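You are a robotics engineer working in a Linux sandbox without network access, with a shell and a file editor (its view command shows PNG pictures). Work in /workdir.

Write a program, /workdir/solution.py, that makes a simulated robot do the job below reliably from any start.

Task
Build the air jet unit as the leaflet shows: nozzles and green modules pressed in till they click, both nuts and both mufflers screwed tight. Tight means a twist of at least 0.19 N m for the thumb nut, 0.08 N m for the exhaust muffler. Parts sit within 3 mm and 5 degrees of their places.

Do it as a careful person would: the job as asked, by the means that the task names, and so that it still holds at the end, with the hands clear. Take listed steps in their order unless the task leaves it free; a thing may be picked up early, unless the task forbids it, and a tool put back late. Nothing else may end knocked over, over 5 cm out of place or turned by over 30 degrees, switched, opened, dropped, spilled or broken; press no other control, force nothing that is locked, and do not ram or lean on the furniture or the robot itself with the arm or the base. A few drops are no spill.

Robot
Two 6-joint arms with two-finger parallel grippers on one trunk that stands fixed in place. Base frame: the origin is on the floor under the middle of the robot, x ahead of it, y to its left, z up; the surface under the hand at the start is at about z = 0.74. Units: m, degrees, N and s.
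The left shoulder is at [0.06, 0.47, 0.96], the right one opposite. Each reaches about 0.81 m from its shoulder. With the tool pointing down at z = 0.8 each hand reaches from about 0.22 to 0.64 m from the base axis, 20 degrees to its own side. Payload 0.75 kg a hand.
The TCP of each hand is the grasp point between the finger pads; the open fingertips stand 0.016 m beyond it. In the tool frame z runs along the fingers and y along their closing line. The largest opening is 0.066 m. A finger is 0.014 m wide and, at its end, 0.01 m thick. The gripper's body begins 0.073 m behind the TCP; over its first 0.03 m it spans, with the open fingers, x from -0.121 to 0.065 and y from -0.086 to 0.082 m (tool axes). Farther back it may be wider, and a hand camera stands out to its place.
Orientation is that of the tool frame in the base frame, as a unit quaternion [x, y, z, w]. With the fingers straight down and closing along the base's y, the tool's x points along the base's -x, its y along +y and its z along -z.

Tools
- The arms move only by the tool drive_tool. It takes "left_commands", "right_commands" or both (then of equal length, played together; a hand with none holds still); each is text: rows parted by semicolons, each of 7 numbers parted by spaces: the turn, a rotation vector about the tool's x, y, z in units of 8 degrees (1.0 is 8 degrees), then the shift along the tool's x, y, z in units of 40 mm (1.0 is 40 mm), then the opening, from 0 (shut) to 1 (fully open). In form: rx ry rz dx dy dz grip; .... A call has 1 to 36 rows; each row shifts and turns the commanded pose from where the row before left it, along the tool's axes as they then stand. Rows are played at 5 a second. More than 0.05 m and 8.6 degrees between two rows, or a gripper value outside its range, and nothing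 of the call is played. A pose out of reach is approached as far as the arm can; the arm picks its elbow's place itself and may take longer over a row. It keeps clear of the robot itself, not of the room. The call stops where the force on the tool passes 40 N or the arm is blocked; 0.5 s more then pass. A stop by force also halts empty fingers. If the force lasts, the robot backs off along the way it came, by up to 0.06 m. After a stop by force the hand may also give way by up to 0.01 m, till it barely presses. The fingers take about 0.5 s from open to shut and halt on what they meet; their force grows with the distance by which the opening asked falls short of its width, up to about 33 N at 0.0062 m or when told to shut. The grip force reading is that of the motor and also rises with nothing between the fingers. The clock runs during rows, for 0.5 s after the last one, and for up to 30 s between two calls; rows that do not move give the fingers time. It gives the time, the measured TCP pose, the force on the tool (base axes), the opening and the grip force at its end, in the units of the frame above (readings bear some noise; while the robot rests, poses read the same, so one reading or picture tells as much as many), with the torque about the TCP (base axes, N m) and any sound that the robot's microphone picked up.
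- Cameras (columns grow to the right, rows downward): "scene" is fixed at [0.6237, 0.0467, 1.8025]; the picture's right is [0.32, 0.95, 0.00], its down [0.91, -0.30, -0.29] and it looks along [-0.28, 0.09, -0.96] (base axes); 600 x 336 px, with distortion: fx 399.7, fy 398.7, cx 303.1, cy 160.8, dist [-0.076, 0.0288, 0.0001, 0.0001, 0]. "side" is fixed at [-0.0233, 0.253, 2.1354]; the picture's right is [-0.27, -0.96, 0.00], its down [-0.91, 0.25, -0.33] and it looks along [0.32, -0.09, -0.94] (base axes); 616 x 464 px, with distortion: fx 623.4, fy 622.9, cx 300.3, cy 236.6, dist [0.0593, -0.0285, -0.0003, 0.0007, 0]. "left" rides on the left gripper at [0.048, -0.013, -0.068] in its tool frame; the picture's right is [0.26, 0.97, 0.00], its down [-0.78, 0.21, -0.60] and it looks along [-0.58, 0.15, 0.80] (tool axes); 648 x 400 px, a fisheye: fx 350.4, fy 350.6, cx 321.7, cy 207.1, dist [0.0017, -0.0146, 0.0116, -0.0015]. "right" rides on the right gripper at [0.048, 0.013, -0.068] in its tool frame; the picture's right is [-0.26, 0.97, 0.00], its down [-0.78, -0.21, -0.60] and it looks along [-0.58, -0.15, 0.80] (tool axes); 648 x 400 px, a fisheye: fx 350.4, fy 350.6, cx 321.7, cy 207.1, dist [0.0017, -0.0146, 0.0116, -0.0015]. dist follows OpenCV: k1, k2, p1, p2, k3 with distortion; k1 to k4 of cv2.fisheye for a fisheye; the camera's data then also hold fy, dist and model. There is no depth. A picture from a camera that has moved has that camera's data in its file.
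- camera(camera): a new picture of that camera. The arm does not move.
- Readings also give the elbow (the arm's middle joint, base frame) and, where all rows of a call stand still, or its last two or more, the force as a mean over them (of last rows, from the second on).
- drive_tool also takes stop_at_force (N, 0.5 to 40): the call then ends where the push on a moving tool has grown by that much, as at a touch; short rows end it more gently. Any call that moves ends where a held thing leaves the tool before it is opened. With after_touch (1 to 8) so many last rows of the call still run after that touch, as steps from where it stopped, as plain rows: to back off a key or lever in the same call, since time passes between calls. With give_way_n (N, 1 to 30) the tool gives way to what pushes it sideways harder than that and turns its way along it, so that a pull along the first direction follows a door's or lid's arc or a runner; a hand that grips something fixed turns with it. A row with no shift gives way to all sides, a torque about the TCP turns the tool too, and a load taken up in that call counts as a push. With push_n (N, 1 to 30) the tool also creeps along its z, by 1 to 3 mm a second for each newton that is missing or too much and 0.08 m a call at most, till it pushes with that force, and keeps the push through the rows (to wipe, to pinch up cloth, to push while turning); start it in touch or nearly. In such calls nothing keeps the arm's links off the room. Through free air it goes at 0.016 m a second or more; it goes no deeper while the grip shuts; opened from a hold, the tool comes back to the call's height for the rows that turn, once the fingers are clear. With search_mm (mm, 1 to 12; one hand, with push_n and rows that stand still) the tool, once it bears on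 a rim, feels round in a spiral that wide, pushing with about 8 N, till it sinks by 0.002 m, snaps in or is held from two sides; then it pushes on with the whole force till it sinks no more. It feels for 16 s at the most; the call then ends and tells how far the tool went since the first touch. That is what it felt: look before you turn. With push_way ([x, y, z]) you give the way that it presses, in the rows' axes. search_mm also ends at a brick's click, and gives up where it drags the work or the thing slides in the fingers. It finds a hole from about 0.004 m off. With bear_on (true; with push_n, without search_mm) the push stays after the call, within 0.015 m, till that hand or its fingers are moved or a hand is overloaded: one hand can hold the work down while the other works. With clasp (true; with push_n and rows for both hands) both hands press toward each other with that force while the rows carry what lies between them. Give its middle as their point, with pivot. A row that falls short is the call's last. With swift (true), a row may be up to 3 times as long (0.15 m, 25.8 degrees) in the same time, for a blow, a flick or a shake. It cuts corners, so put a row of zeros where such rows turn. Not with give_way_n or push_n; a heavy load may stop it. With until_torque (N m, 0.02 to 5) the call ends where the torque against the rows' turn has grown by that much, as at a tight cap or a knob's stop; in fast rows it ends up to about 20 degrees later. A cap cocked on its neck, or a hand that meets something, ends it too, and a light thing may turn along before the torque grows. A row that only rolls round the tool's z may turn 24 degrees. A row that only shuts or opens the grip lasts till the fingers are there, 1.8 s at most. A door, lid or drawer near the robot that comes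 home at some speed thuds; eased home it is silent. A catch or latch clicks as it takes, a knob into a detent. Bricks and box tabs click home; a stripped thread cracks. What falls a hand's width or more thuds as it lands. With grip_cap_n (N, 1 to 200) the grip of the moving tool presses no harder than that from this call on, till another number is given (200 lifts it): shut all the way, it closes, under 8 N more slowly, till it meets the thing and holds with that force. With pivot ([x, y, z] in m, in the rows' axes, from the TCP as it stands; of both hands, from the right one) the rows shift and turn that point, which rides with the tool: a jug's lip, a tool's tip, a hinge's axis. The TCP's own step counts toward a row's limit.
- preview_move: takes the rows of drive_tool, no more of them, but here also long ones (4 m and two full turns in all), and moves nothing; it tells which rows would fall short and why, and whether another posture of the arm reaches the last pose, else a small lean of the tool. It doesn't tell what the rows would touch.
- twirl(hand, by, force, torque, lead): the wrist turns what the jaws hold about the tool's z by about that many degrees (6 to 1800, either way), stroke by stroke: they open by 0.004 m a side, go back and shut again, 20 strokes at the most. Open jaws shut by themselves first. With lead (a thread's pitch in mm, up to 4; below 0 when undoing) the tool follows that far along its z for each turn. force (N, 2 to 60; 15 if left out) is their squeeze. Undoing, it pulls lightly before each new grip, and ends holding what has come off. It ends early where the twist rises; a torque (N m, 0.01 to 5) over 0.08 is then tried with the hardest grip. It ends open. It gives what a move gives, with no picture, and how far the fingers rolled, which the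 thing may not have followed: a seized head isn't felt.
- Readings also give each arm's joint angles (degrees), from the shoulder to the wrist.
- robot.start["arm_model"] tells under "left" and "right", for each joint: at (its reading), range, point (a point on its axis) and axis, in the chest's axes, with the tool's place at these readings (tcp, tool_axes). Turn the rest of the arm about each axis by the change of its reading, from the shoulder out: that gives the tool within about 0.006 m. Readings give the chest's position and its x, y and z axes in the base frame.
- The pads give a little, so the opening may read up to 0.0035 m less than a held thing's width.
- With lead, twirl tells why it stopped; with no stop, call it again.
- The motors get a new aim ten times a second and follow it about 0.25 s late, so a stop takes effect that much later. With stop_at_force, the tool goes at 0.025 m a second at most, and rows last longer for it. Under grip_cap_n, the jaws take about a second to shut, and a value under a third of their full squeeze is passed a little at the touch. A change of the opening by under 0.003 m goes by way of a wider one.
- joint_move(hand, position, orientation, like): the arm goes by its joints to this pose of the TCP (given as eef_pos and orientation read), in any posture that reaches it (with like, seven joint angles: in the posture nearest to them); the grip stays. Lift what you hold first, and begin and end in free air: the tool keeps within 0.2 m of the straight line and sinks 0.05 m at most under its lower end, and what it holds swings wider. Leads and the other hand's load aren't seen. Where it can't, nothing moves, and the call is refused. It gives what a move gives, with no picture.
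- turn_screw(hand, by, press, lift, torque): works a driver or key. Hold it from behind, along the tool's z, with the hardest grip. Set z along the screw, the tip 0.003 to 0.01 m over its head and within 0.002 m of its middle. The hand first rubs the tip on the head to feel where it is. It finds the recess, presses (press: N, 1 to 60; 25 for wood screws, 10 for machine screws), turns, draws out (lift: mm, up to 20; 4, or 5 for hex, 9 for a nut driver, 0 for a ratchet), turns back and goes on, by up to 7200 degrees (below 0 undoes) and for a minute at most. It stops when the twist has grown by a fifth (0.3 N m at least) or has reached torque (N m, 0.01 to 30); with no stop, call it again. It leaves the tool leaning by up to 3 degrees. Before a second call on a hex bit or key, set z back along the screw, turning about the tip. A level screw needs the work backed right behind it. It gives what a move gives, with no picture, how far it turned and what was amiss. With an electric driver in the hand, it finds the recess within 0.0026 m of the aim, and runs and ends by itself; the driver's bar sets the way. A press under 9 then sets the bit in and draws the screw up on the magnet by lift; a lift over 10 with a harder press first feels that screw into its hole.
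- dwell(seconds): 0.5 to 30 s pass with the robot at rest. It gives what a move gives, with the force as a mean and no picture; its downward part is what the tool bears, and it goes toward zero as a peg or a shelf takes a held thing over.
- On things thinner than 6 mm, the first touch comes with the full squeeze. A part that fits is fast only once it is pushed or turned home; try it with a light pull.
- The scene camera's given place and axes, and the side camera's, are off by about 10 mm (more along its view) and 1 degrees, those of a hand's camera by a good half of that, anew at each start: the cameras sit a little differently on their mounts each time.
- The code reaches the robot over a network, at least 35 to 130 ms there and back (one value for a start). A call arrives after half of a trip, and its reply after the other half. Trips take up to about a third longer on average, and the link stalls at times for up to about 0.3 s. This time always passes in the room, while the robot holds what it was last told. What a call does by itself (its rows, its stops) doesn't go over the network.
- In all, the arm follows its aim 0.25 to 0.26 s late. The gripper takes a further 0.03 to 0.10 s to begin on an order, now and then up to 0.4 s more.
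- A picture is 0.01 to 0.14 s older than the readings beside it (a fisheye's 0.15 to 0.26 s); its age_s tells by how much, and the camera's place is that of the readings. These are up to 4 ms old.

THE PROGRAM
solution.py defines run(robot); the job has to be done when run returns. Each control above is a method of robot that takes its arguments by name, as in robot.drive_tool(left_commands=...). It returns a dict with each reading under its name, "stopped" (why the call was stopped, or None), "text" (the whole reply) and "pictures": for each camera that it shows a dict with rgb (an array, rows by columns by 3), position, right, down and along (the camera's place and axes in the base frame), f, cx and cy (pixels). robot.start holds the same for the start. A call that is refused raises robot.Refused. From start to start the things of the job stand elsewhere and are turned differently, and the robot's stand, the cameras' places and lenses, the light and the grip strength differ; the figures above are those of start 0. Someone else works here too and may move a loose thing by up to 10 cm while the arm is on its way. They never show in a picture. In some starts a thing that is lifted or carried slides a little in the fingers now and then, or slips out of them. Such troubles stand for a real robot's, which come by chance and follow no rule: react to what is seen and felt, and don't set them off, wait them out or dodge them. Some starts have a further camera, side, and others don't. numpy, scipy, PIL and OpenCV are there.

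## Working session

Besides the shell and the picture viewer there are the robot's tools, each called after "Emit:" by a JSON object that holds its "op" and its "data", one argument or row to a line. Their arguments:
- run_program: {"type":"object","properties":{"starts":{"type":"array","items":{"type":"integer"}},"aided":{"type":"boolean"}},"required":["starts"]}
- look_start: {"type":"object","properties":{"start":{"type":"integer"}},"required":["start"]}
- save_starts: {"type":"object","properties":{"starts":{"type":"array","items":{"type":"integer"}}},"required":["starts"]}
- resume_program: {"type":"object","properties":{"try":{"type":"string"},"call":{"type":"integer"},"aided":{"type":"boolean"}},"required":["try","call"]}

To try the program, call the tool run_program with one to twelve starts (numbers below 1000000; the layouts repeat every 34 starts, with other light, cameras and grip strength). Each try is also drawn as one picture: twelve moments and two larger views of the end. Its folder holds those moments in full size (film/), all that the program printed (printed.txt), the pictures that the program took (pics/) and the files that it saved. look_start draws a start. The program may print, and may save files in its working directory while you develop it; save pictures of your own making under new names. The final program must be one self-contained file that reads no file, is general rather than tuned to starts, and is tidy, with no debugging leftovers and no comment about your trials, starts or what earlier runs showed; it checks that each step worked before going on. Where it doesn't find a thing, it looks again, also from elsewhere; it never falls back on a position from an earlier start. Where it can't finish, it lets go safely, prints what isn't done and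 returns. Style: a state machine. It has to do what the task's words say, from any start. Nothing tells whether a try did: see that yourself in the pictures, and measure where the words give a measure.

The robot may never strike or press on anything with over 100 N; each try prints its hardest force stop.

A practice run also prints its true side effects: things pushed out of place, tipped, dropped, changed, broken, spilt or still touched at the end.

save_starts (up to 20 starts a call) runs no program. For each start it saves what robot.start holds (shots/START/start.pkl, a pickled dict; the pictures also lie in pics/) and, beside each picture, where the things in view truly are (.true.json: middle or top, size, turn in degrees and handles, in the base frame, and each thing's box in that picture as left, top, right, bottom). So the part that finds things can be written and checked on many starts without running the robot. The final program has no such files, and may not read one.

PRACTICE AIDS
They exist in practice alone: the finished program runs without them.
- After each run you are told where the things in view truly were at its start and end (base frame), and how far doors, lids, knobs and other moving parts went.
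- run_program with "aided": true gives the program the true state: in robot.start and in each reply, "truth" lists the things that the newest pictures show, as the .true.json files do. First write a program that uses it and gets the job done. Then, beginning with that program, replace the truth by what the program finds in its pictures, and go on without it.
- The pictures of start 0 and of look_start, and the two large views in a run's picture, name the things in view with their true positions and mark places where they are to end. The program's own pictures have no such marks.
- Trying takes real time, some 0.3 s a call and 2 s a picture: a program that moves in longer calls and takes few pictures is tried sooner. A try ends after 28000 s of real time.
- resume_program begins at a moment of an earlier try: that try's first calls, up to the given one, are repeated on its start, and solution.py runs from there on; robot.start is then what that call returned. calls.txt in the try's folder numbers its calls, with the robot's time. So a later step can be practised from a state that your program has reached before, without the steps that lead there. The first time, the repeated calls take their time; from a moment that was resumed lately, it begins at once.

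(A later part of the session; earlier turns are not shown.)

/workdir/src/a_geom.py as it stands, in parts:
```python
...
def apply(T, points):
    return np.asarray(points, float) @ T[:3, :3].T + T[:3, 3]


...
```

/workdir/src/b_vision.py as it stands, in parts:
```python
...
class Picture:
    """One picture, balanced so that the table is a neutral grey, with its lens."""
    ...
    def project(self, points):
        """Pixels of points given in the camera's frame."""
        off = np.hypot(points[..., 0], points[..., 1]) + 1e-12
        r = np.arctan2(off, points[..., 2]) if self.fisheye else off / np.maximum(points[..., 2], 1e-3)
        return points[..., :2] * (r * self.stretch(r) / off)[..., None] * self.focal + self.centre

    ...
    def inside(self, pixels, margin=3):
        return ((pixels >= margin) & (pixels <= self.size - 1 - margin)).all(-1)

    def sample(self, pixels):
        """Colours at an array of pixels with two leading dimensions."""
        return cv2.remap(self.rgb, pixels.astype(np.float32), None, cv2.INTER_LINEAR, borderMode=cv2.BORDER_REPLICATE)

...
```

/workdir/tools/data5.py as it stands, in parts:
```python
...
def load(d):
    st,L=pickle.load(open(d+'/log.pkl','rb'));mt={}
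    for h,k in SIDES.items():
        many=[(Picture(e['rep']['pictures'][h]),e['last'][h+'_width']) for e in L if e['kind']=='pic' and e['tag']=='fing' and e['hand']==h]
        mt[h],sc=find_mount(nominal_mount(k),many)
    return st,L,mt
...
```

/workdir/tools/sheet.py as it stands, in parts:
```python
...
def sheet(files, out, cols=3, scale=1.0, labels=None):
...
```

```bash
cd /workdir && cat src/f_world.py src/g_arm.py src/h_sight.py
```

```text
from e_parts import *


# ------------------------------------------------------ what is known of the bench

Rider = namedtuple("Rider", "kind at")
WANDER = 0.12 * DEG


class Belief:
    """A Kalman filter over the arms' joint errors and the places of the things."""

    def __init__(self):
        self.mean, self.spread = np.zeros(0), np.zeros((0, 0))

    def add(self, mean, sigma):
        index = np.arange(len(mean)) + len(self.mean)
        self.mean = np.r_[self.mean, mean]
        self.spread = np.pad(self.spread, (0, len(mean)))
        self.loosen(index, sigma)
        return index

    def loosen(self, index, sigma):
        self.spread[index, index] += np.square(sigma)

    def fade(self, index, keep, sigma):
        """Lets some states forget all but a share of what they were."""
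        self.mean[index] *= keep
        self.spread[index] *= keep
        self.spread[:, index] *= keep
        self.loosen(index, sigma * math.sqrt(1 - keep ** 2))

    def forecast(self, measure, index, noise):
        """For a step that is a function of the states at index: its covariance, and the filter's gain."""
        slope = np.zeros((6, len(self.mean)))
        for k in index:
            changed = self.mean.copy()
            changed[k] += 1e-5
            slope[:, k] = measure(changed) * 1e5
        spread = slope @ self.spread @ slope.T + noise
        return spread, self.spread @ slope.T @ np.linalg.inv(spread)

    def learn(self, spread, gain, fit):
        self.mean = self.mean + gain @ fit.step
        self.spread = self.spread - gain @ (spread - fit.spread) @ gain.T
        self.spread = (self.spread + self.spread.T) / 2


class Thing:
    """Something that rests on the table, with the parts that ride on it."""

    def __init__(self, belief, kind, at, shift, turn, riders=()):
        self.belief, self.kind, self.riders = belief, kind, list(riders)
        self.rest = pose((0, 0, at[2, 3]), at[:3, :3])
        self.index = belief.add([at[0, 3], at[1, 3], 0], [shift, shift, turn])

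    def at(self, mean=None):
        x, y, yaw = (self.belief.mean if mean is None else mean)[self.index]
        return flat(x, y, 0, yaw) @ self.rest

    def bodies(self):
        at = self.at()
        return [Body(self.kind.solids, at)] + [Body(rider.kind.solids, at @ rider.at) for rider in self.riders]

    def loosen(self, shift, turn):
        self.belief.loosen(self.index, [shift, shift, turn])
from f_world import *


# ---------------------------------------------------------------- an arm

JOINT_ERROR = np.array([2.0, 1.5, 1.5, 2.5, 3.0, 3.0]) * DEG
STILL = np.zeros(6)


def lag(joints, way):
    """How far each joint's command must lead it, against weight and friction, to move it that way."""
    out = (about(1, joints[1]) @ (UPPER_ARM + about(1, joints[2])[:, 0] * FOREARM))[0] - 0.45
    sag = np.array([0.0, -1.03 - 2.74 * out, -0.5, 0.0, -0.05, 0.0])
    friction = np.array([0.27, 0.70 + 1.32 * out, 0.47, 0.19, 0.15, 0.3])
    return (sag + friction * way) * DEG


class Arm:
    """One arm, driven by true poses: it allows for the joints' errors and for their friction."""

    def __init__(self, robot, belief, name):
        self.robot, self.belief, self.name, self.side = robot, belief, name, SIDES[name]
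        start = robot.start
        self.shoulder = np.array(start["chest position"]) + np.array([0.06, 0.47 * self.side, 0]) @ start["chest axes"]
        self.errors = belief.add(STILL, JOINT_ERROR)
        self.wander = belief.add(STILL, [WANDER] * 6)
        self.joints, self.load, self.grip = None, None, 1.0
        self.note(start)
        self.forget_aim()
        self.mount = nominal_mount(self.side)
        self.given_mount = inv(self.read) @ Picture(start["pictures"][name]).given

    def note(self, reply):
        """Takes in the readings of a reply."""
        self.reply = reply
        self.read = pose(reply[self.name + "_eef_pos"], Rotation.from_quat(reply[self.name + "_orientation"]).as_matrix())
        self.width = reply[self.name + "_width"]
        self.force = np.array(reply[self.name + "_contact_force"])
        joints = inverse(self.shoulder, self.read)[0]
        if self.joints is not None:
            self.belief.fade(self.wander, math.exp(-0.05 - norm(joints - self.joints) / (15 * DEG)), WANDER)
        self.joints = joints
        return reply

    def offsets(self, mean=None):
        mean = self.belief.mean if mean is None else mean
        return mean[self.errors] + mean[self.wander]

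    def tool(self, mean=None):
        """Where the tool truly is."""
        return forward(self.shoulder, self.joints + self.offsets(mean))

    def camera(self, mean=None):
        return self.tool(mean) @ self.mount

    def shoot(self):
        picture = Picture(self.robot.camera(camera=self.name)["pictures"][self.name])
        self.joints = inverse(self.shoulder, picture.given @ inv(self.given_mount))[0]
        return picture

    def drive(self, steps, **options):
        """Plays steps of the commanded pose at the present opening; False if they were cut short."""
        for k in range(0, len(steps), 36):
            rows = ";".join(row(step, self.grip) for step in steps[k:k + 36])
            reply = self.note(self.robot.drive_tool(**{self.name + "_commands": rows}, **options))
            for step in steps[k:k + 36]:
                self.aim = self.aim @ nudge(step)
            if reply["stopped"] or "out of reach" in reply["text"] or "push_n" in options:
                log(self.name, "STOP", extra(reply))  # DEV
                self.forget_aim()
                return False
        return True

    def forget_aim(self):
        """After a stop the robot holds the pose that it has got to."""
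        self.aim, self.unsure = forward(self.shoulder, self.joints + lag(self.joints, 0)), 1.0

    def play(self, course, ways, rest=0, free=True, **options):
        """Drives the joints along a course of angles, each led by what it needs to move its way."""
        aim, steps = self.aim, []
        for joints, way in zip(course, ways):
            end = forward(self.shoulder, joints + lag(joints, way))
            step = step_of(inv(aim) @ end)
            if norm(step[:3]) > 0.049 or norm(step[3:]) > 8.5 * DEG:
                steps.append(step / 2)
                step = step_of(inv(aim @ nudge(step / 2)) @ end)
            aim = end
            steps.append(step)
        if not self.drive(steps + [STILL] * rest, **options):
            return False
        if free:
            short = (course[-1] - self.joints) * (np.abs(ways[-1]) == 1)
            gain = 0.45 + 0.45 * self.unsure
            self.aim = forward(self.shoulder, inverse(self.shoulder, self.aim)[0] - gain * short)
            self.unsure *= 0.5
            DATA.append((self.name, len(course), ways[-1], short))  # DEV
        return True

    def go(self, *targets, stride=0.035, **options):
        """Moves the tool in straight lines through true poses."""
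        offsets, start, course = self.offsets(), self.tool(), [self.joints]
        for target in targets:
            turn = np.abs(inverse(self.shoulder, target)[0] - inverse(self.shoulder, start)[0])
            count = max(1, math.ceil(norm((target - start)[:3, 3]) / stride),
                        math.ceil(max(norm(spin_vector(inv(start) @ target)), abs(turn[5]) - abs(turn[0])) / (7.5 * DEG)))
            course += [inverse(self.shoulder, glide(self.shoulder, start, target, (k + 1) / count))[0] - offsets
                       for k in range(count)]
            start = target
        ways, way = [], np.zeros(6)
        for move in np.diff(course, axis=0):
            way = np.where(np.abs(move) > 0.05 * DEG, np.sign(move), way)
            ways.append(way)
        return self.play(course, ways[:1] + ways, **options)

    def miss(self, target, point=(0, 0, 0)):
        """How far a point of the tool, and the tool's attitude, are from a target, in the base frame."""
        tool = self.tool()
        return np.r_[apply(target, point) - apply(tool, point), spin_vector(target @ inv(tool))]

    def settle(self, target, point=(0, 0, 0), within=(0.6, 1.2, 0.7), tries=10):
        """Creeps to a true pose till it misses by less than so many mm sideways, mm upward and degrees of roll.

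        The stiff big joints go first; the last millimetres are left to the wrist.
        """
        for k in range(tries + 1):
            miss = self.miss(target, point)
            short = inverse(self.shoulder, target)[0] - self.offsets() - self.joints
            wrist_miss = self.wrist_of(target) - self.wrist_of(self.tool())
            coarse = norm(wrist_miss[:2]) > 3 * MM or abs(miss[2]) > within[1] * MM
            if not coarse and norm(miss[:2]) < within[0] * MM and abs(miss[5]) < within[2] * DEG:
                log("   settled", k, miss[:3] / MM, miss[3:] / DEG)  # DEV
                return True
            if k == tries:
                log("   unsettled", miss[:3] / MM, miss[3:] / DEG)  # DEV
                return False
            if coarse:
                way = np.where(np.abs(short) > 0.08 * DEG, np.sign(short), 0)
            else:
                tool, joints = self.tool(), self.joints + self.offsets()
                turned = [forward(self.shoulder, joints + np.eye(6)[j] * 1e-5) for j in (3, 4, 5)]
                slope = np.array([[*(apply(T, point) - apply(tool, point))[:2], spin_vector(T @ inv(tool))[2]] for T in turned])
                short = np.r_[0, 0, 0, np.linalg.solve(slope.T * 1e5, miss[[0, 1, 5]])]
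                way = np.r_[0, 0.6, 0, np.where(np.abs(short[3:]) > 0.05 * DEG, np.sign(short[3:]), 0)]
            if not self.play([self.joints + short], [way]):
                return False

    @staticmethod
    def wrist_of(tool):
        return apply(tool, (0, 0, -WRIST_TO_TCP))

    def open_to(self, width, rest=0, **options):
        self.grip = float(np.clip(width / FULL_OPENING, 0, 1))
        self.drive([STILL] * (1 + rest), **options)

    def shades(self):
        """The bodies on this hand that hide others from its camera."""
        tool = self.tool()
        return [Body(finger_shades(self.width), tool)] + ([Body(self.load.kind.solids, tool @ self.load.at)] if self.load else [])
from g_arm import *


# ------------------------------------------------------------------ seeing

Load = namedtuple("Load", "kind at spread")


def observe(arm, picture, thing, others=(), least=0.4):
    """Lays a thing on a hand camera's picture, and learns from the fit if it is good."""
    camera, at = arm.camera(), thing.at()
    pivot = pose(at[:3, 3] * [1, 1, 0] + UP * (TABLE + 0.02))

    def measure(mean):
        return step_of(inv(pivot) @ camera @ inv(arm.camera(mean)) @ thing.at(mean) @ inv(at) @ pivot)

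    spread, gain = arm.belief.forecast(measure, [*arm.errors, *arm.wander, *thing.index], spread_of(0.2, 0.15))
    fit = match(picture, camera, thing.bodies(), [*arm.shades(), *others], pivot, spread)
    log("   obs", arm.name, thing.kind.name, fit.score, fit.count, fit.step[:3] / MM, fit.step[3:] / DEG)  # DEV
    if fit.score >= least and fit.count >= 25:
        arm.belief.learn(spread, gain, fit)
        return True
    return False


def observe_load(arm, picture, others=()):
    """Lays the held part on a hand camera's picture, and corrects its place in the fingers."""
    kind, at, spread = arm.load
    tool = arm.tool()
    fit = match(picture, tool @ arm.mount, [Body(kind.solids, tool @ at)],
                [Body(finger_shades(arm.width), tool), *others], tool, spread)
    log("   load", kind.name, fit.score, fit.count, fit.step[:3] / MM, fit.step[3:] / DEG, np.sqrt(np.diag(fit.spread)) / np.repeat([MM, DEG], 3))  # DEV
    if fit.score >= 0.55 and fit.count >= 15:
        arm.load = Load(kind, nudge(fit.step) @ at, spread)
        return True
    return False
```

```bash
cd /workdir && cat exp.py solution.py tools/truth.py tools/sheet.py
```

```text
import sys; sys.path.insert(0,'/workdir/src')
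from h_sight import *
def down(p,yaw,pitch=0.0): return pose(p,about(2,yaw)@TOOL_DOWN@about(1,pitch))
def radial(arm,p,roll=0,pitch=0):
    o=np.array(p)-arm.shoulder; return down(p,math.atan2(o[1],o[0])+roll*DEG,pitch*DEG)
class X:
    def __init__(s,robot):
        s.r=robot;s.b=Belief();s.L=Arm(robot,s.b,'left');s.R=Arm(robot,s.b,'right')
        tr=robot.start['truth'];get=lambda n:[t for t in tr if t['name']==n]
        m=get('valve manifold')[0];s.M=Thing(s.b,MANIFOLD,flat(*m['centre'][:2],TABLE,m['yaw']*DEG),3*MM,1*DEG)
        nz=get('air nozzle');c=np.mean([t['centre'] for t in nz],0)
        s.T=Thing(s.b,TRAY,flat(c[0],c[1],TABLE,(nz[0]['yaw']-180)*DEG),3*MM,1*DEG,[Rider(*x) for x in TRAY_SEATS])
        s.loose=[Thing(s.b,k,flat(*t['centre'][:2],TABLE,t['yaw']*DEG),3*MM,2*DEG) for n,k in (('solenoid valve',VALVE),('clamp bar',BAR),('thumb nut',NUT)) for t in get(n)]
    def calibrate(s,arm,thing,pts):
        shots=[]
        for p,g in zip(pts,(1,.7,.4,.15,1,1,1)):
            arm.grip=g;arm.go(p,rest=3);pic=arm.shoot();shots.append((pic,arm.width,arm.joints))
        arm.mount,sc=find_mount(arm.mount,[x[:2] for x in shots]);log('mount',arm.name,sc,step_of(inv(nominal_mount(arm.side))@arm.mount)/np.repeat([MM,DEG],3))
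        P=s.b.spread.copy()
        for k in range(2):
            s.b.spread=P.copy()
            for pic,w,j in shots:
                pic.marks=[];arm.joints,arm.width=j,w;s.b.fade(arm.wander,0,WANDER)
                observe(arm,pic,thing,least=.4)
                if k: overlay(pic,'cal')
            log('offsets',arm.offsets()/DEG)
    def look(s,arm,*things,tag='look'):
        pic=arm.shoot();ok=True
        for t in things:
            t.loosen(.3*MM,.1*DEG);ok&=observe(arm,pic,t,[b for o in (s.M,s.T) if o is not t for b in o.bodies()])
        if arm.load: observe_load(arm,pic,s.M.bodies()+s.T.bodies())
        overlay(pic,tag);return ok
    def say(s,arm,tag):
        r=arm.reply;log(tag,'t',r['t'],'tool',arm.tool()[:3,3]*1000,'F',arm.force,'w',arm.width*1000,'ff',r[arm.name+'_finger_force'],extra(r)[:100] if not r['stopped'] else '')
    def yaw_for(s,arm,pairs,yaws):
        def cost(y): return max(abs(inverse(arm.shoulder,p@down((0,0,.03),y))[0][5]) for p in pairs)
        return min(yaws,key=cost)
    def pick(s,arm,thing,rider,yaw,across,tilt=0):
        kind=rider.kind if rider else thing.kind
        part=lambda:thing.at()@(rider.at if rider else np.eye(4))
        G=down(np.array(kind.hold)*MM,yaw,-tilt*DEG)
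        arm.grip=min(1,(across+16)*MM/FULL_OPENING)
        arm.go(shifted(arm.tool(),UP*max(0,.87-arm.tool()[2,3])),shifted(part()@G,UP*.07),shifted(part()@G,UP*.035),rest=2);s.look(arm,thing,tag='hover')
        arm.go(shifted(part()@G,UP*.001),stride=.012);arm.settle(part()@G,within=(1.2,1.5,1.5))
        arm.open_to(0);s.say(arm,'shut')
        at=inv(arm.tool())@part();at[1,3]-=apply(at,np.array(kind.hold)*MM)[1]
        arm.load=Load(kind,at,spread_of((1.5,.4,1.5),(1,2,1)))
        if rider: thing.riders=[r for r in thing.riders if r is not rider]
        T=arm.tool();arm.go(shifted(T,UP*.012),stride=.004,free=False);log('lift',(arm.tool()-T)[:3,3]*1000);arm.go(shifted(T,UP*.05),rest=2);s.say(arm,'lifted');s.look(arm,tag='held')
    def hover(s,arm,seat,rim,within=(.6,1.2,.7)):
        want=lambda h:shifted(s.M.at()@seat,UP*(rim+h)*MM)@inv(arm.load.at)
        arm.go(shifted(arm.tool(),UP*max(0,.87-arm.tool()[2,3])),want(45),want(12),rest=2);s.look(arm,s.M,tag='over')
        arm.go(want(3),stride=.005)
        for k in range(2):
            arm.settle(want(2.5),arm.load.at[:3,3],within)
            arm.drive([STILL]);s.look(arm,s.M,tag='near');s.where(arm,seat)
            if norm(arm.miss(want(2.5),arm.load.at[:3,3])[:2])<(within[0]+.2)*MM: break
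    def where(s,arm,seat): log('  part in seat',step_of(inv(s.M.at()@seat)@arm.tool()@arm.load.at)/np.repeat([MM,DEG],3))
    def push(s,arm,seat,rows=3,**kw):
        arm.drive([STILL]*rows,**kw);s.say(arm,'push %s'%kw);s.look(arm,s.M,tag='pushed');s.where(arm,seat)
    def release(s,arm,seat,across,up=True):
        arm.open_to((across+8)*MM,rest=1);s.say(arm,'open')
        s.M.riders.append(Rider(arm.load.kind,seat));arm.load=None
        if up: T=arm.tool();arm.go(shifted(T,UP*.045),stride=.012,rest=2);log('up',(arm.tool()-T)[:3,3]*1000);s.look(arm,s.M,tag='done')
    def start_left(s):
        L=s.L;M=s.M.at()
        s.R.go(radial(s.R,[.3,-.4,1.0]))
        c=M[:3,3]
        s.calibrate(L,s.M,[radial(L,[c[0]+x,c[1]+y,z],r,p) for x,y,z,r,p in((0,0,.93,0,0),(.03,.05,.88,60,0),(0,-.03,.88,-60,0),(0,0,.9,0,-20),(0,0,.87,120,0))])
import sys; sys.path.insert(0,'/workdir')
from exp import *
def run(robot):
    s=X(robot);L=s.L;s.start_left()
    near=lambda k:min((r for r in s.T.riders if r.kind is k),key=lambda r:norm((s.T.at()@r.at)[:3,3]-L.shoulder))
    def sink(seat,depth,stride=.003):
        T=shifted(s.M.at()@seat,-UP*depth*MM)@inv(L.load.at);L.go(T,stride=stride,free=False,rest=2);s.say(L,'sunk');s.look(L,s.M,tag='sunk');s.where(L,seat)
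        return (inv(s.M.at()@seat)@L.tool()@L.load.at)[2,3]
    def relax():
        L.drive([np.r_[0,0,.003,0,0,0]]*3,stop_at_force=1);s.say(L,'relax')
    def twirl(**kw):
        L.note(robot.twirl(hand='left',**kw));s.say(L,'twirl');log(extra(L.reply));L.grip=min(1,L.width/.066);L.forget_aim()
    def stage(kind,across,yaw):
        p=np.array([.27,.6,TABLE]);a=math.atan2(p[1]-.47,p[0]-.06);spot_=flat(*p,a-yaw)
        want=lambda h:shifted(spot_,UP*h*MM)@inv(L.load.at)
        L.go(shifted(L.tool(),UP*max(0,.87-L.tool()[2,3])),want(100),want(10));L.settle(want(4),within=(1,1,1));L.go(want(-2),stride=.002,free=False,rest=1);s.say(L,'down');log('z',(L.tool()@L.load.at)[2,3]*1000)
        L.open_to((across+10)*MM,rest=1);L.load=None;T=L.tool();L.go(shifted(T,UP*.05),stride=.012,rest=2)
        t=Thing(s.b,kind,spot_,2*MM,2*DEG);s.look(L,t,tag='staged');return t
    for v,(k,seat) in zip([t for t in s.loose if t.kind is VALVE],UNIT_SEATS[4:8:3]):
        yaw=s.yaw_for(L,[v.at(),s.M.at()@seat],[90*DEG,-90*DEG])
        s.pick(L,v,None,yaw,24);s.hover(L,seat,6)
        if sink(seat,3)>1.5*MM: s.push(L,seat,push_n=8,search_mm=3)
        if not L.reply['stopped']: relax()
        s.release(L,seat,24)
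    v=[t for t in s.loose if t.kind is BAR][0];seat=UNIT_SEATS[8][1]
    yaw,flip=min(((y,f) for y in (0,math.pi) for f in (0,math.pi)),key=lambda a:max(abs(inverse(L.shoulder,p@down((0,0,.03),a[0]))[0][5]) for p in (v.at(),s.M.at()@seat@flat(yaw=a[1]))))
    seat=seat@flat(yaw=flip)
    s.pick(L,v,None,yaw,18);s.hover(L,seat,22,(.5,1.2,.2))
    if sink(seat,-14)>18*MM: s.push(L,seat,push_n=6,search_mm=2)
    sink(seat,2)
    s.release(L,seat,18)
    v=[t for t in s.loose if t.kind is NUT][0];seat=UNIT_SEATS[9][1]
    yaw=s.yaw_for(L,[v.at(),s.M.at()@seat],np.arange(8)*45*DEG)
    s.pick(L,v,None,yaw,26);s.hover(L,seat,11)
    if sink(seat,-4)>9*MM: s.push(L,seat,push_n=6,search_mm=2)
    for k in range(3):
        twirl(by=1800,lead=1.0,torque=.25,force=15);s.look(L,s.M,tag='twirled');s.where(L,seat)
        if 'twist' in extra(L.reply): break
    s.release(L,seat,26)
    r=near(MUFFLER);seat=UNIT_SEATS[15][1];yaw=s.yaw_for(L,[s.T.at()@r.at],np.arange(8)*45*DEG)
    s.pick(L,s.T,r,yaw,17);t=stage(MUFFLER,17,yaw)
    yaw=s.yaw_for(L,[t.at(),s.M.at()@seat],np.arange(8)*45*DEG)
    s.pick(L,t,None,yaw,17);s.hover(L,seat,7)
    if sink(seat,0)>6*MM: s.push(L,seat,push_n=6,search_mm=2)
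    for k in range(3):
        twirl(by=1800,lead=1.0,torque=.12,force=15);s.look(L,s.M,tag='twirled');s.where(L,seat)
        if 'twist' in extra(L.reply): break
    s.release(L,seat,17)
    r=near(NOZZLE);yaw=s.yaw_for(L,[s.T.at()@r.at],np.arange(8)*45*DEG)
    s.pick(L,s.T,r,yaw,14);t=stage(NOZZLE,14,yaw)
import json,glob,numpy as np
def things(s):
    out=[]
    for f in sorted(glob.glob(f'/workdir/shots/{s}/pics/*.true.json')):
        for t in json.load(open(f))['things']:
            if not any(o['name']==t['name'] and np.allclose(o['centre'],t['centre'],atol=1e-4) for o in out): out.append(t)
    return out
import cv2, numpy as np, sys
def sheet(files, out, cols=3, scale=1.0, labels=None):
    ims=[cv2.imread(f) if isinstance(f,str) else f for f in files]
    ims=[cv2.resize(i,None,fx=scale,fy=scale,interpolation=cv2.INTER_CUBIC if scale>1 else cv2.INTER_AREA) for i in ims]
    H=max(i.shape[0] for i in ims); W=max(i.shape[1] for i in ims)
    rows=(len(ims)+cols-1)//cols
    S=np.zeros((rows*H,cols*W,3),np.uint8)
    for k,i in enumerate(ims):
        r,c=divmod(k,cols); S[r*H:r*H+i.shape[0],c*W:c*W+i.shape[1]]=i
        l=labels[k] if labels else (files[k][-28:] if isinstance(files[k],str) else str(k))
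        cv2.putText(S,l,(c*W+3,r*H+14),cv2.FONT_HERSHEY_SIMPLEX,0.45,(0,255,255),1,cv2.LINE_AA)
    cv2.imwrite(out,S)
if __name__=='__main__':
    sheet(sys.argv[4:],sys.argv[1],int(sys.argv[2]),float(sys.argv[3]))
```

```bash
cd /workdir && ls start0/pics v | head -80 && python3 tools/sheet.py v/a.png 2 1.3 start0/pics/000_scene.png start0/pics/000_side.png start0/pics/000_left.png start0/pics/000_right.png
```

```text
start0/pics:
000_left.json
000_left.png
000_right.json
000_right.png
000_scene.json
000_scene.png
000_side.json
000_side.png

v:
a.png
b.png
c.png
d.png
```

View /workdir/v/a.png

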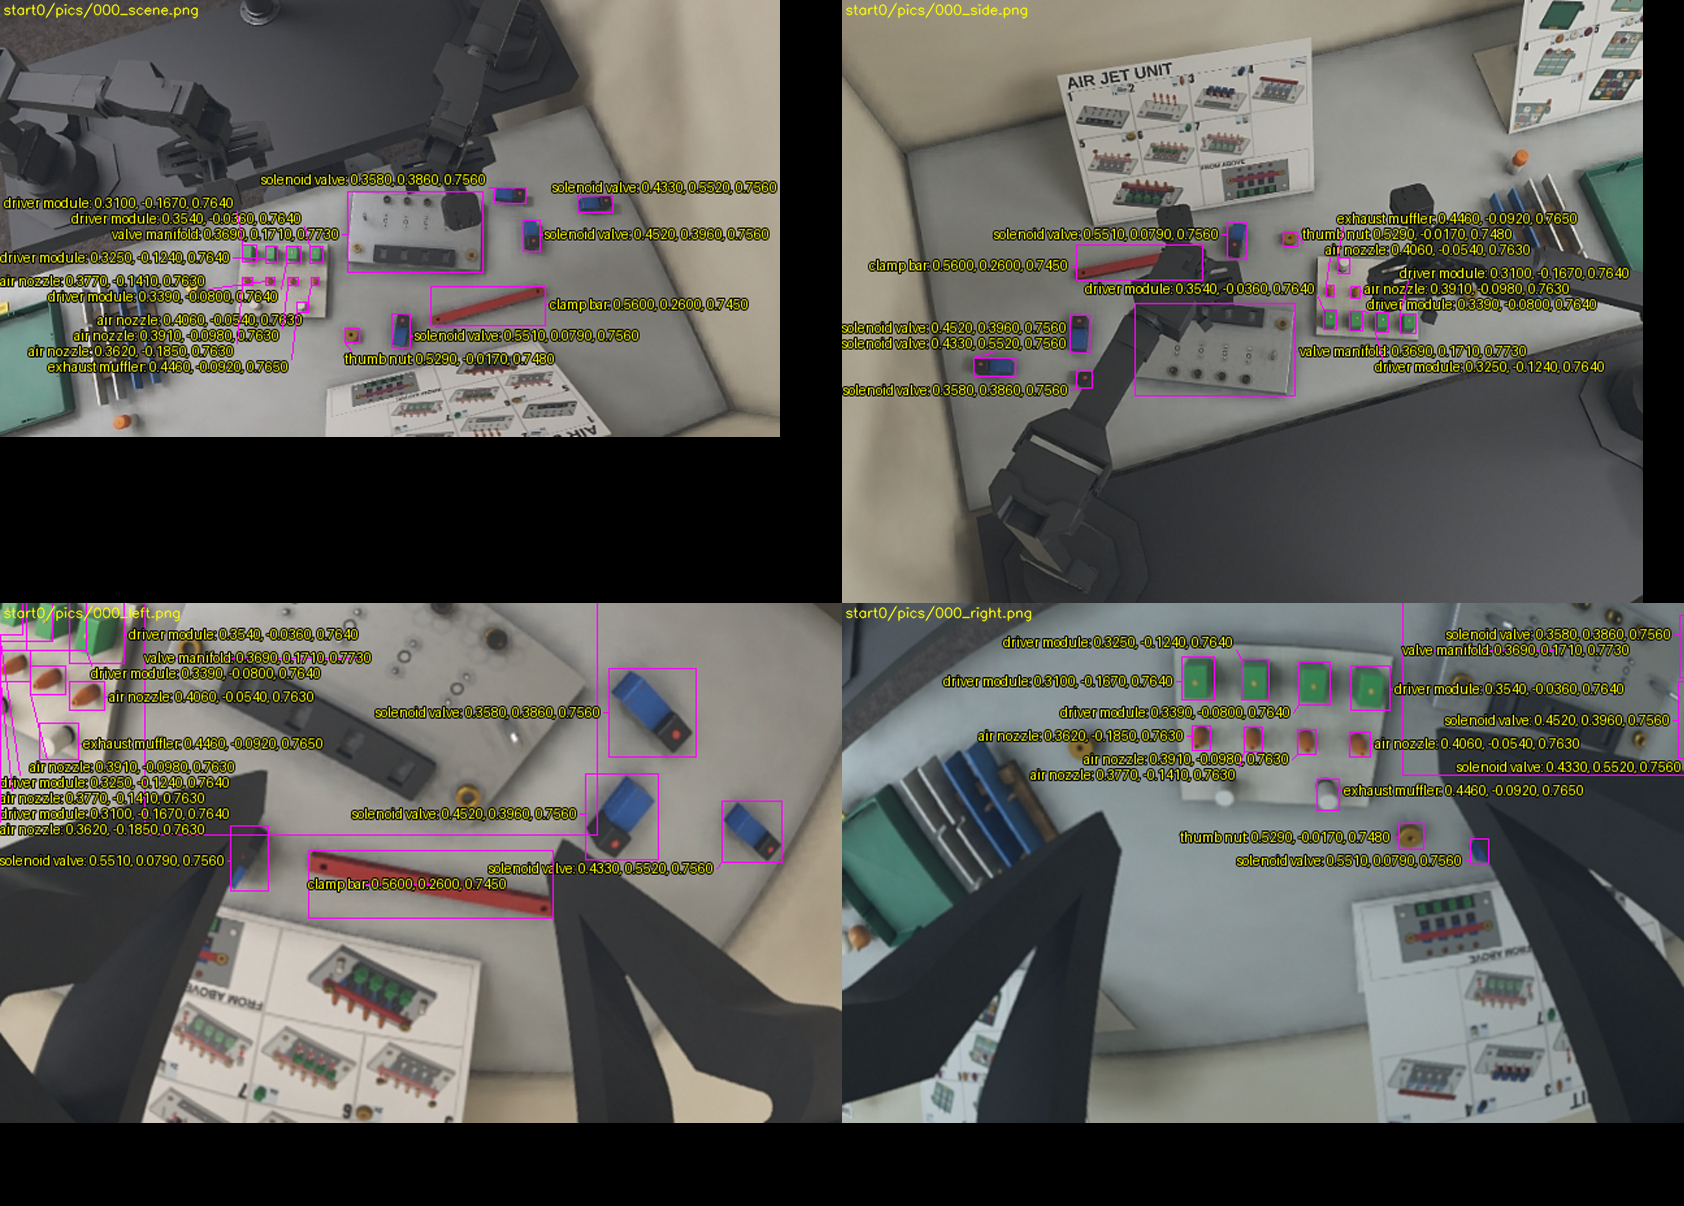

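```bash
cd /workdir && cat tools/ortho.py tools/plot.py; ls shots/0 shots/0/pics; cat shots/0/pics/000_scene.true.json | head -c 900; python3 - <<'E'
import pickle
for s in range(34):
    d=pickle.load(open(f'/workdir/shots/{s}/start.pkl','rb'))
    print(s,list(d['pictures']),[ (k,tuple(round(x,2) for x in v['position']),v['rgb'].shape[:2]) for k,v in d['pictures'].items() if k in('scene','side')])
E
```

```text
from geofit import *
def ortho(views,x0,x1,y0,y1,z,res=.2,grid=5,maxd=1,gain=1.3,vertical=False):
    X,Y=np.meshgrid(np.arange(x0,x1,res),np.arange(y1,y0,-res));P=np.dstack([X,Y,np.full_like(X,z)])*MM
    if vertical: P=P[...,[0,2,1]]
    st=[]
    for p,C in views:
        Q=apply(inv(C),P);u=p.project(Q);ok=p.inside(u)&(np.linalg.norm(Q,axis=-1)<maxd)&(u[...,1]<400-np.abs(u[...,0]-324)*1.3+0)|(p.inside(u)&(u[...,1]<110)&(np.linalg.norm(Q,axis=-1)<maxd))
        if ok.mean()>.1:
            a=p.sample(u);a[~ok]=np.nan;st.append(a)
    im=np.clip(np.nan_to_num(np.nanmedian(st,0))[...,::-1]*255*gain,0,255).astype(np.uint8).copy()
    for x in np.arange(np.ceil(x0/grid)*grid,x1,grid):
        c=int(round((x-x0)/res));im[-8:,c:c+1]=(0,255,255);im[::6,c:c+1]=(0,255,255)
        if x%(2*grid)==0: cv2.putText(im,'%g'%x,(c+2,im.shape[0]-10),0,.38,(255,255,0),1)
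    for y in np.arange(np.ceil(y0/grid)*grid,y1,grid):
        r=int(round((y1-y)/res));im[r:r+1,:8]=(0,255,255);im[r:r+1,::6]=(0,255,255)
        if y%(2*grid)==0: cv2.putText(im,'%g'%y,(9,r+4),0,.38,(255,255,0),1)
    return im
import cv2,numpy as np
COL=[(200,60,0),(0,0,220),(0,150,0),(0,140,220),(160,0,160),(90,90,90)]
def panel(series,title='',W=440,H=300,line=False,lim=None):
    im=np.full((H,W,3),255,np.uint8);X=np.concatenate([np.asarray(s[0],float) for s in series]);Y=np.concatenate([np.asarray(s[1],float) for s in series])
    x0,x1,y0,y1=lim or (X.min(),X.max()+1e-9,Y.min(),Y.max()+1e-9)
    px=lambda x,y:(int(45+(x-x0)/(x1-x0)*(W-55)),int(H-22-(y-y0)/(y1-y0)*(H-42)))
    for a,b,ax in((x0,x1,0),(y0,y1,1)):
        st=10**np.floor(np.log10((b-a)/3));st*=[1,2,5,10][int(np.searchsorted([7,14,30],(b-a)/st))]
        for v in np.arange(np.ceil(a/st)*st,b,st):
            p,q=(px(v,y0),px(v,y1)) if ax==0 else (px(x0,v),px(x1,v))
            cv2.line(im,p,q,(150,150,150) if abs(v)<1e-9 else (228,228,228),1);cv2.putText(im,'%g'%round(v,5),(p[0]-10,H-7) if ax==0 else (2,p[1]+4),0,.36,(0,0,0),1,cv2.LINE_AA)
    for k,(xs,ys) in enumerate(series):
        P=[px(x,y) for x,y in zip(xs,ys)]
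        for p in P: cv2.circle(im,p,2,COL[k%6],-1)
        if line: cv2.polylines(im,[np.array(P)],False,COL[k%6],1,cv2.LINE_AA)
    cv2.putText(im,title,(50,13),0,.45,(0,0,0),1,cv2.LINE_AA);return im
def grid(ps,cols,out='/workdir/v/a.png'):
    ps=ps+[ps[0]*0]*(-len(ps)%cols);cv2.imwrite(out,np.vstack([np.hstack(ps[k:k+cols]) for k in range(0,len(ps),cols)]))
shots/0:
pics
start.pkl

shots/0/pics:
000_left.json
000_left.png
000_left.true.json
000_right.json
000_right.png
000_right.true.json
000_scene.json
000_scene.png
000_scene.true.json
000_side.json
000_side.png
000_side.true.json
{"time_s": 0.0, "things": [{"name": "valve manifold", "centre": [0.369, 0.171, 0.773], "size": [0.27, 0.15, 0.067], "yaw": 68.0, "tilt": 0, "foot_top_z": [0.74, 0.807], "box": [267, 147, 371, 209]}, {"name": "solenoid valve", "centre": [0.433, 0.552, 0.756], "size": [0.024, 0.06, 0.033], "yaw": 164.0, "tilt": 0, "foot_top_z": [0.74, 0.773], "box": [444, 150, 471, 163]}, {"name": "solenoid valve", "centre": [0.358, 0.386, 0.756], "size": [0.024, 0.06, 0.033], "yaw": 155.0, "tilt": 0, "foot_top_z": [0.74, 0.773], "box": [380, 144, 404, 156]}, {"name": "solenoid valve", "centre": [0.551, 0.079, 0.756], "size": [0.024, 0.06, 0.033], "yaw": -119.0, "tilt": 0, "foot_top_z": [0.74, 0.773], "box": [301, 241, 315, 267]}, {"name": "solenoid valve", "centre": [0.452, 0.396, 0.756], "size": [0.024, 0.06, 0.033], "yaw": 72.0, "tilt": 0, "foot_top_z": [0.74, 0.773], "box": [402, 169, 415, 193]}, {"nam0 ['scene', 'right', 'left', 'side'] [('scene', (np.float64(0.62), np.float64(0.05), np.float64(1.8)), (336, 600)), ('side', (np.float64(-0.02), np.float64(0.25), np.float64(2.14)), (464, 616))]
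1 ['scene', 'right', 'left', 'side'] [('scene', (np.float64(0.61), np.float64(0.2), np.float64(1.79)), (336, 600)), ('side', (np.float64(0.26), np.float64(-0.54), np.float64(1.45)), (464, 616))]
2 ['scene', 'right', 'left', 'side'] [('scene', (np.float64(-0.05), np.float64(0.38), np.float64(2.17)), (336, 600)), ('side', (np.float64(0.29), np.float64(-0.37), np.float64(1.62)), (464, 616))]
3 ['scene', 'right', 'left', 'side'] [('scene', (np.float64(-0.12), np.float64(0.23), np.float64(2.08)), (336, 600)), ('side', (np.float64(0.72), np.float64(-0.34), np.float64(1.54)), (464, 616))]
4 ['scene', 'right', 'left', 'side'] [('scene', (np.float64(0.77), np.float64(0.46), np.float64(2.06)), (336, 600)), ('side', (np.float64(-0.53), np.float64(-0.55), np.float64(1.12)), (464, 616))]
5 ['scene', 'right', 'left', 'side'] [('scene', (np.float64(0.55), np.float64(0.22), np.float64(2.17)), (336, 600)), ('side', (np.float64(0.26), np.float64(-0.4), np.float64(1.59)), (464, 616))]
6 ['scene', 'right', 'left', 'side'] [('scene', (np.float64(0.64), np.float64(-0.08), np.float64(1.78)), (336, 600)), ('side', (np.float64(0.11), np.float64(-0.89), np.float64(1.65)), (464, 616))]
7 ['scene', 'right', 'left', 'side'] [('scene', (np.float64(0.5), np.float64(0.37), np.float64(2.14)), (336, 600)), ('side', (np.float64(0.31), np.float64(-0.6), np.float64(1.42)), (464, 616))]
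8 ['scene', 'right', 'left', 'side'] [('scene', (np.float64(0.15), np.float64(0.36), np.float64(1.74)), (336, 600)), ('side', (np.float64(0.16), np.float64(-1.1), np.float64(1.95)), (464, 616))]
9 ['scene', 'right', 'left', 'side'] [('scene', (np.float64(0.25), np.float64(0.34), np.float64(1.77)), (336, 600)), ('side', (np.float64(0.76), np.float64(-0.29), np.float64(1.57)), (464, 616))]
10 ['scene', 'right', 'left', 'side'] [('scene', (np.float64(0.74), np.float64(0.03), np.float64(2.11)), (336, 600)), ('side', (np.float64(0.21), np.float64(-0.3), np.float64(1.65)), (464, 616))]
11 ['scene', 'right', 'left', 'side'] [('scene', (np.float64(0.33), np.float64(0.08), np.float64(1.81)), (336, 600)), ('side', (np.float64(0.42), np.float64(-0.48), np.float64(1.56)), (464, 616))]
12 ['scene', 'right', 'left', 'side'] [('scene', (np.float64(0.65), np.float64(0.21), np.float64(1.73)), (336, 600)), ('side', (np.float64(0.12), np.float64(-0.72), np.float64(1.77)), (464, 616))]
13 ['scene', 'right', 'left', 'side'] [('scene', (np.float64(0.02), np.float64(0.14), np.float64(1.72)), (336, 600)), ('side', (np.float64(0.74), np.float64(-0.32), np.float64(1.57)), (464, 616))]
14 ['scene', 'right', 'left', 'side'] [('scene', (np.float64(0.02), np.float64(0.06), np.float64(1.73)), (336, 600)), ('side', (np.float64(-0.38), np.float64(-0.57), np.float64(1.58)), (464, 616))]
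15 ['scene', 'right', 'left', 'side'] [('scene', (np.float64(0.12), np.float64(0.25), np.float64(1.78)), (336, 600)), ('side', (np.float64(0.24), np.float64(-0.59), np.float64(1.4)), (464, 616))]
16 ['scene', 'right', 'left', 'side'] [('scene', (np.float64(0.65), np.float64(-0.11), np.float64(2.14)), (336, 600)), ('side', (np.float64(-0.12), np.float64(-0.74), np.float64(2.28)), (464, 616))]
17 ['scene', 'right', 'left', 'side'] [('scene', (np.float64(0.52), np.float64(-0.12), np.float64(1.74)), (336, 600)), ('side', (np.float64(-0.23), np.float64(-0.38), np.float64(1.86)), (464, 616))]
18 ['scene', 'right', 'left', 'side'] [('scene', (np.float64(0.31), np.float64(0.34), np.float64(1.79)), (336, 600)), ('side', (np.float64(0.21), np.float64(-0.55), np.float64(1.42)), (464, 616))]
19 ['scene', 'right', 'left', 'side'] [('scene', (np.float64(0.43), np.float64(0.41), np.float64(1.78)), (336, 600)), ('side', (np.float64(0.19), np.float64(-0.57), np.float64(1.4)), (464, 616))]
20 ['scene', 'right', 'left', 'side'] [('scene', (np.float64(0.15), np.float64(0.36), np.float64(1.78)), (336, 600)), ('side', (np.float64(0.29), np.float64(-0.64), np.float64(1.36)), (464, 616))]
21 ['scene', 'right', 'left', 'side'] [('scene', (np.float64(0.19), np.float64(0.11), np.float64(1.97)), (336, 600)), ('side', (np.float64(-0.13), np.float64(-0.61), np.float64(1.68)), (464, 616))]
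22 ['scene', 'right', 'left', 'side'] [('scene', (np.float64(-0.01), np.float64(0.17), np.float64(2.15)), (336, 600)), ('side', (np.float64(-0.04), np.float64(-0.22), np.float64(1.65)), (464, 616))]
23 ['scene', 'right', 'left', 'side'] [('scene', (np.float64(0.62), np.float64(-0.05), np.float64(2.17)), (336, 600)), ('side', (np.float64(0.28), np.float64(-0.46), np.float64(1.61)), (464, 616))]
24 ['scene', 'right', 'left', 'side'] [('scene', (np.float64(0.45), np.float64(0.31), np.float64(1.83)), (336, 600)), ('side', (np.float64(0.16), np.float64(-0.89), np.float64(1.63)), (464, 616))]
25 ['scene', 'right', 'left', 'side'] [('scene', (np.float64(0.26), np.float64(0.28), np.float64(1.79)), (336, 600)), ('side', (np.float64(0.22), np.float64(-0.38), np.float64(1.59)), (464, 616))]
26 ['scene', 'right', 'left', 'side'] [('scene', (np.float64(0.27), np.float64(0.44), np.float64(1.76)), (336, 600)), ('side', (np.float64(0.64), np.float64(-0.52), np.float64(1.47)), (464, 616))]
27 ['scene', 'right', 'left', 'side'] [('scene', (np.float64(0.32), np.float64(0.2), np.float64(1.83)), (336, 600)), ('side', (np.float64(0.88), np.float64(-0.33), np.float64(1.5)), (464, 616))]
28 ['scene', 'right', 'left', 'side'] [('scene', (np.float64(0.53), np.float64(0.07), np.float64(2.01)), (336, 600)), ('side', (np.float64(0.25), np.float64(-0.84), np.float64(1.69)), (464, 616))]
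29 ['scene', 'right', 'left', 'side'] [('scene', (np.float64(0.57), np.float64(0.31), np.float64(1.78)), (336, 600)), ('side', (np.float64(0.01), np.float64(-0.93), np.float64(1.23)), (464, 616))]
30 ['scene', 'right', 'left', 'side'] [('scene', (np.float64(0.13), np.float64(0.25), np.float64(1.82)), (336, 600)), ('side', (np.float64(-0.21), np.float64(-0.4), np.float64(1.41)), (464, 616))]
31 ['scene', 'right', 'left', 'side'] [('scene', (np.float64(0.06), np.float64(0.25), np.float64(1.81)), (336, 600)), ('side', (np.float64(0.71), np.float64(-0.3), np.float64(1.55)), (464, 616))]
32 ['scene', 'right', 'left', 'side'] [('scene', (np.float64(0.26), np.float64(0.26), np.float64(1.79)), (336, 600)), ('side', (np.float64(-0.0), np.float64(-0.9), np.float64(1.52)), (464, 616))]
33 ['scene', 'right', 'left', 'side'] [('scene', (np.float64(0.23), np.float64(0.35), np.float64(1.79)), (336, 600)), ('side', (np.float64(0.31), np.float64(-0.61), np.float64(1.4)), (464, 616))]
```

```bash
cd /workdir && cat > tools/top.py <<'E'
import sys,pickle; sys.path[:0]=['/workdir/src','/workdir/tools']
from h_sight import *
from truth import things
from sheet import sheet
def top(s,cam='scene',res=.0028,z=.745):
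    d=pickle.load(open(f'/workdir/shots/{s}/start.pkl','rb'))
    p=Picture(d['pictures'][cam])
    Y,X=np.meshgrid(np.arange(.85,-.55,-res),np.arange(1.0,.1,-res))
    u=p.project(apply(inv(p.given),np.dstack([X,Y,X*0+z])))
    im=np.clip(p.sample(u)[...,::-1]*255*p.inside(u,0)[...,None],0,255).astype(np.uint8).copy()
    px=lambda x,y:(int((.85-y)/res),int((1.0-x)/res))
    for sy in(.47,-.47): cv2.circle(im,px(.06,sy),int(.59/res),(0,255,255),1,cv2.LINE_AA)
    return im
if __name__=='__main__':
    S=[int(a) for a in sys.argv[2:]]
    sheet([top(s,sys.argv[1]) for s in S],'/workdir/v/a.png',3,1,[str(s) for s in S])
E
python3 tools/top.py scene 0 1 2 3 4 5 6 7 8 9 10 11
```

```text
(no output)
```

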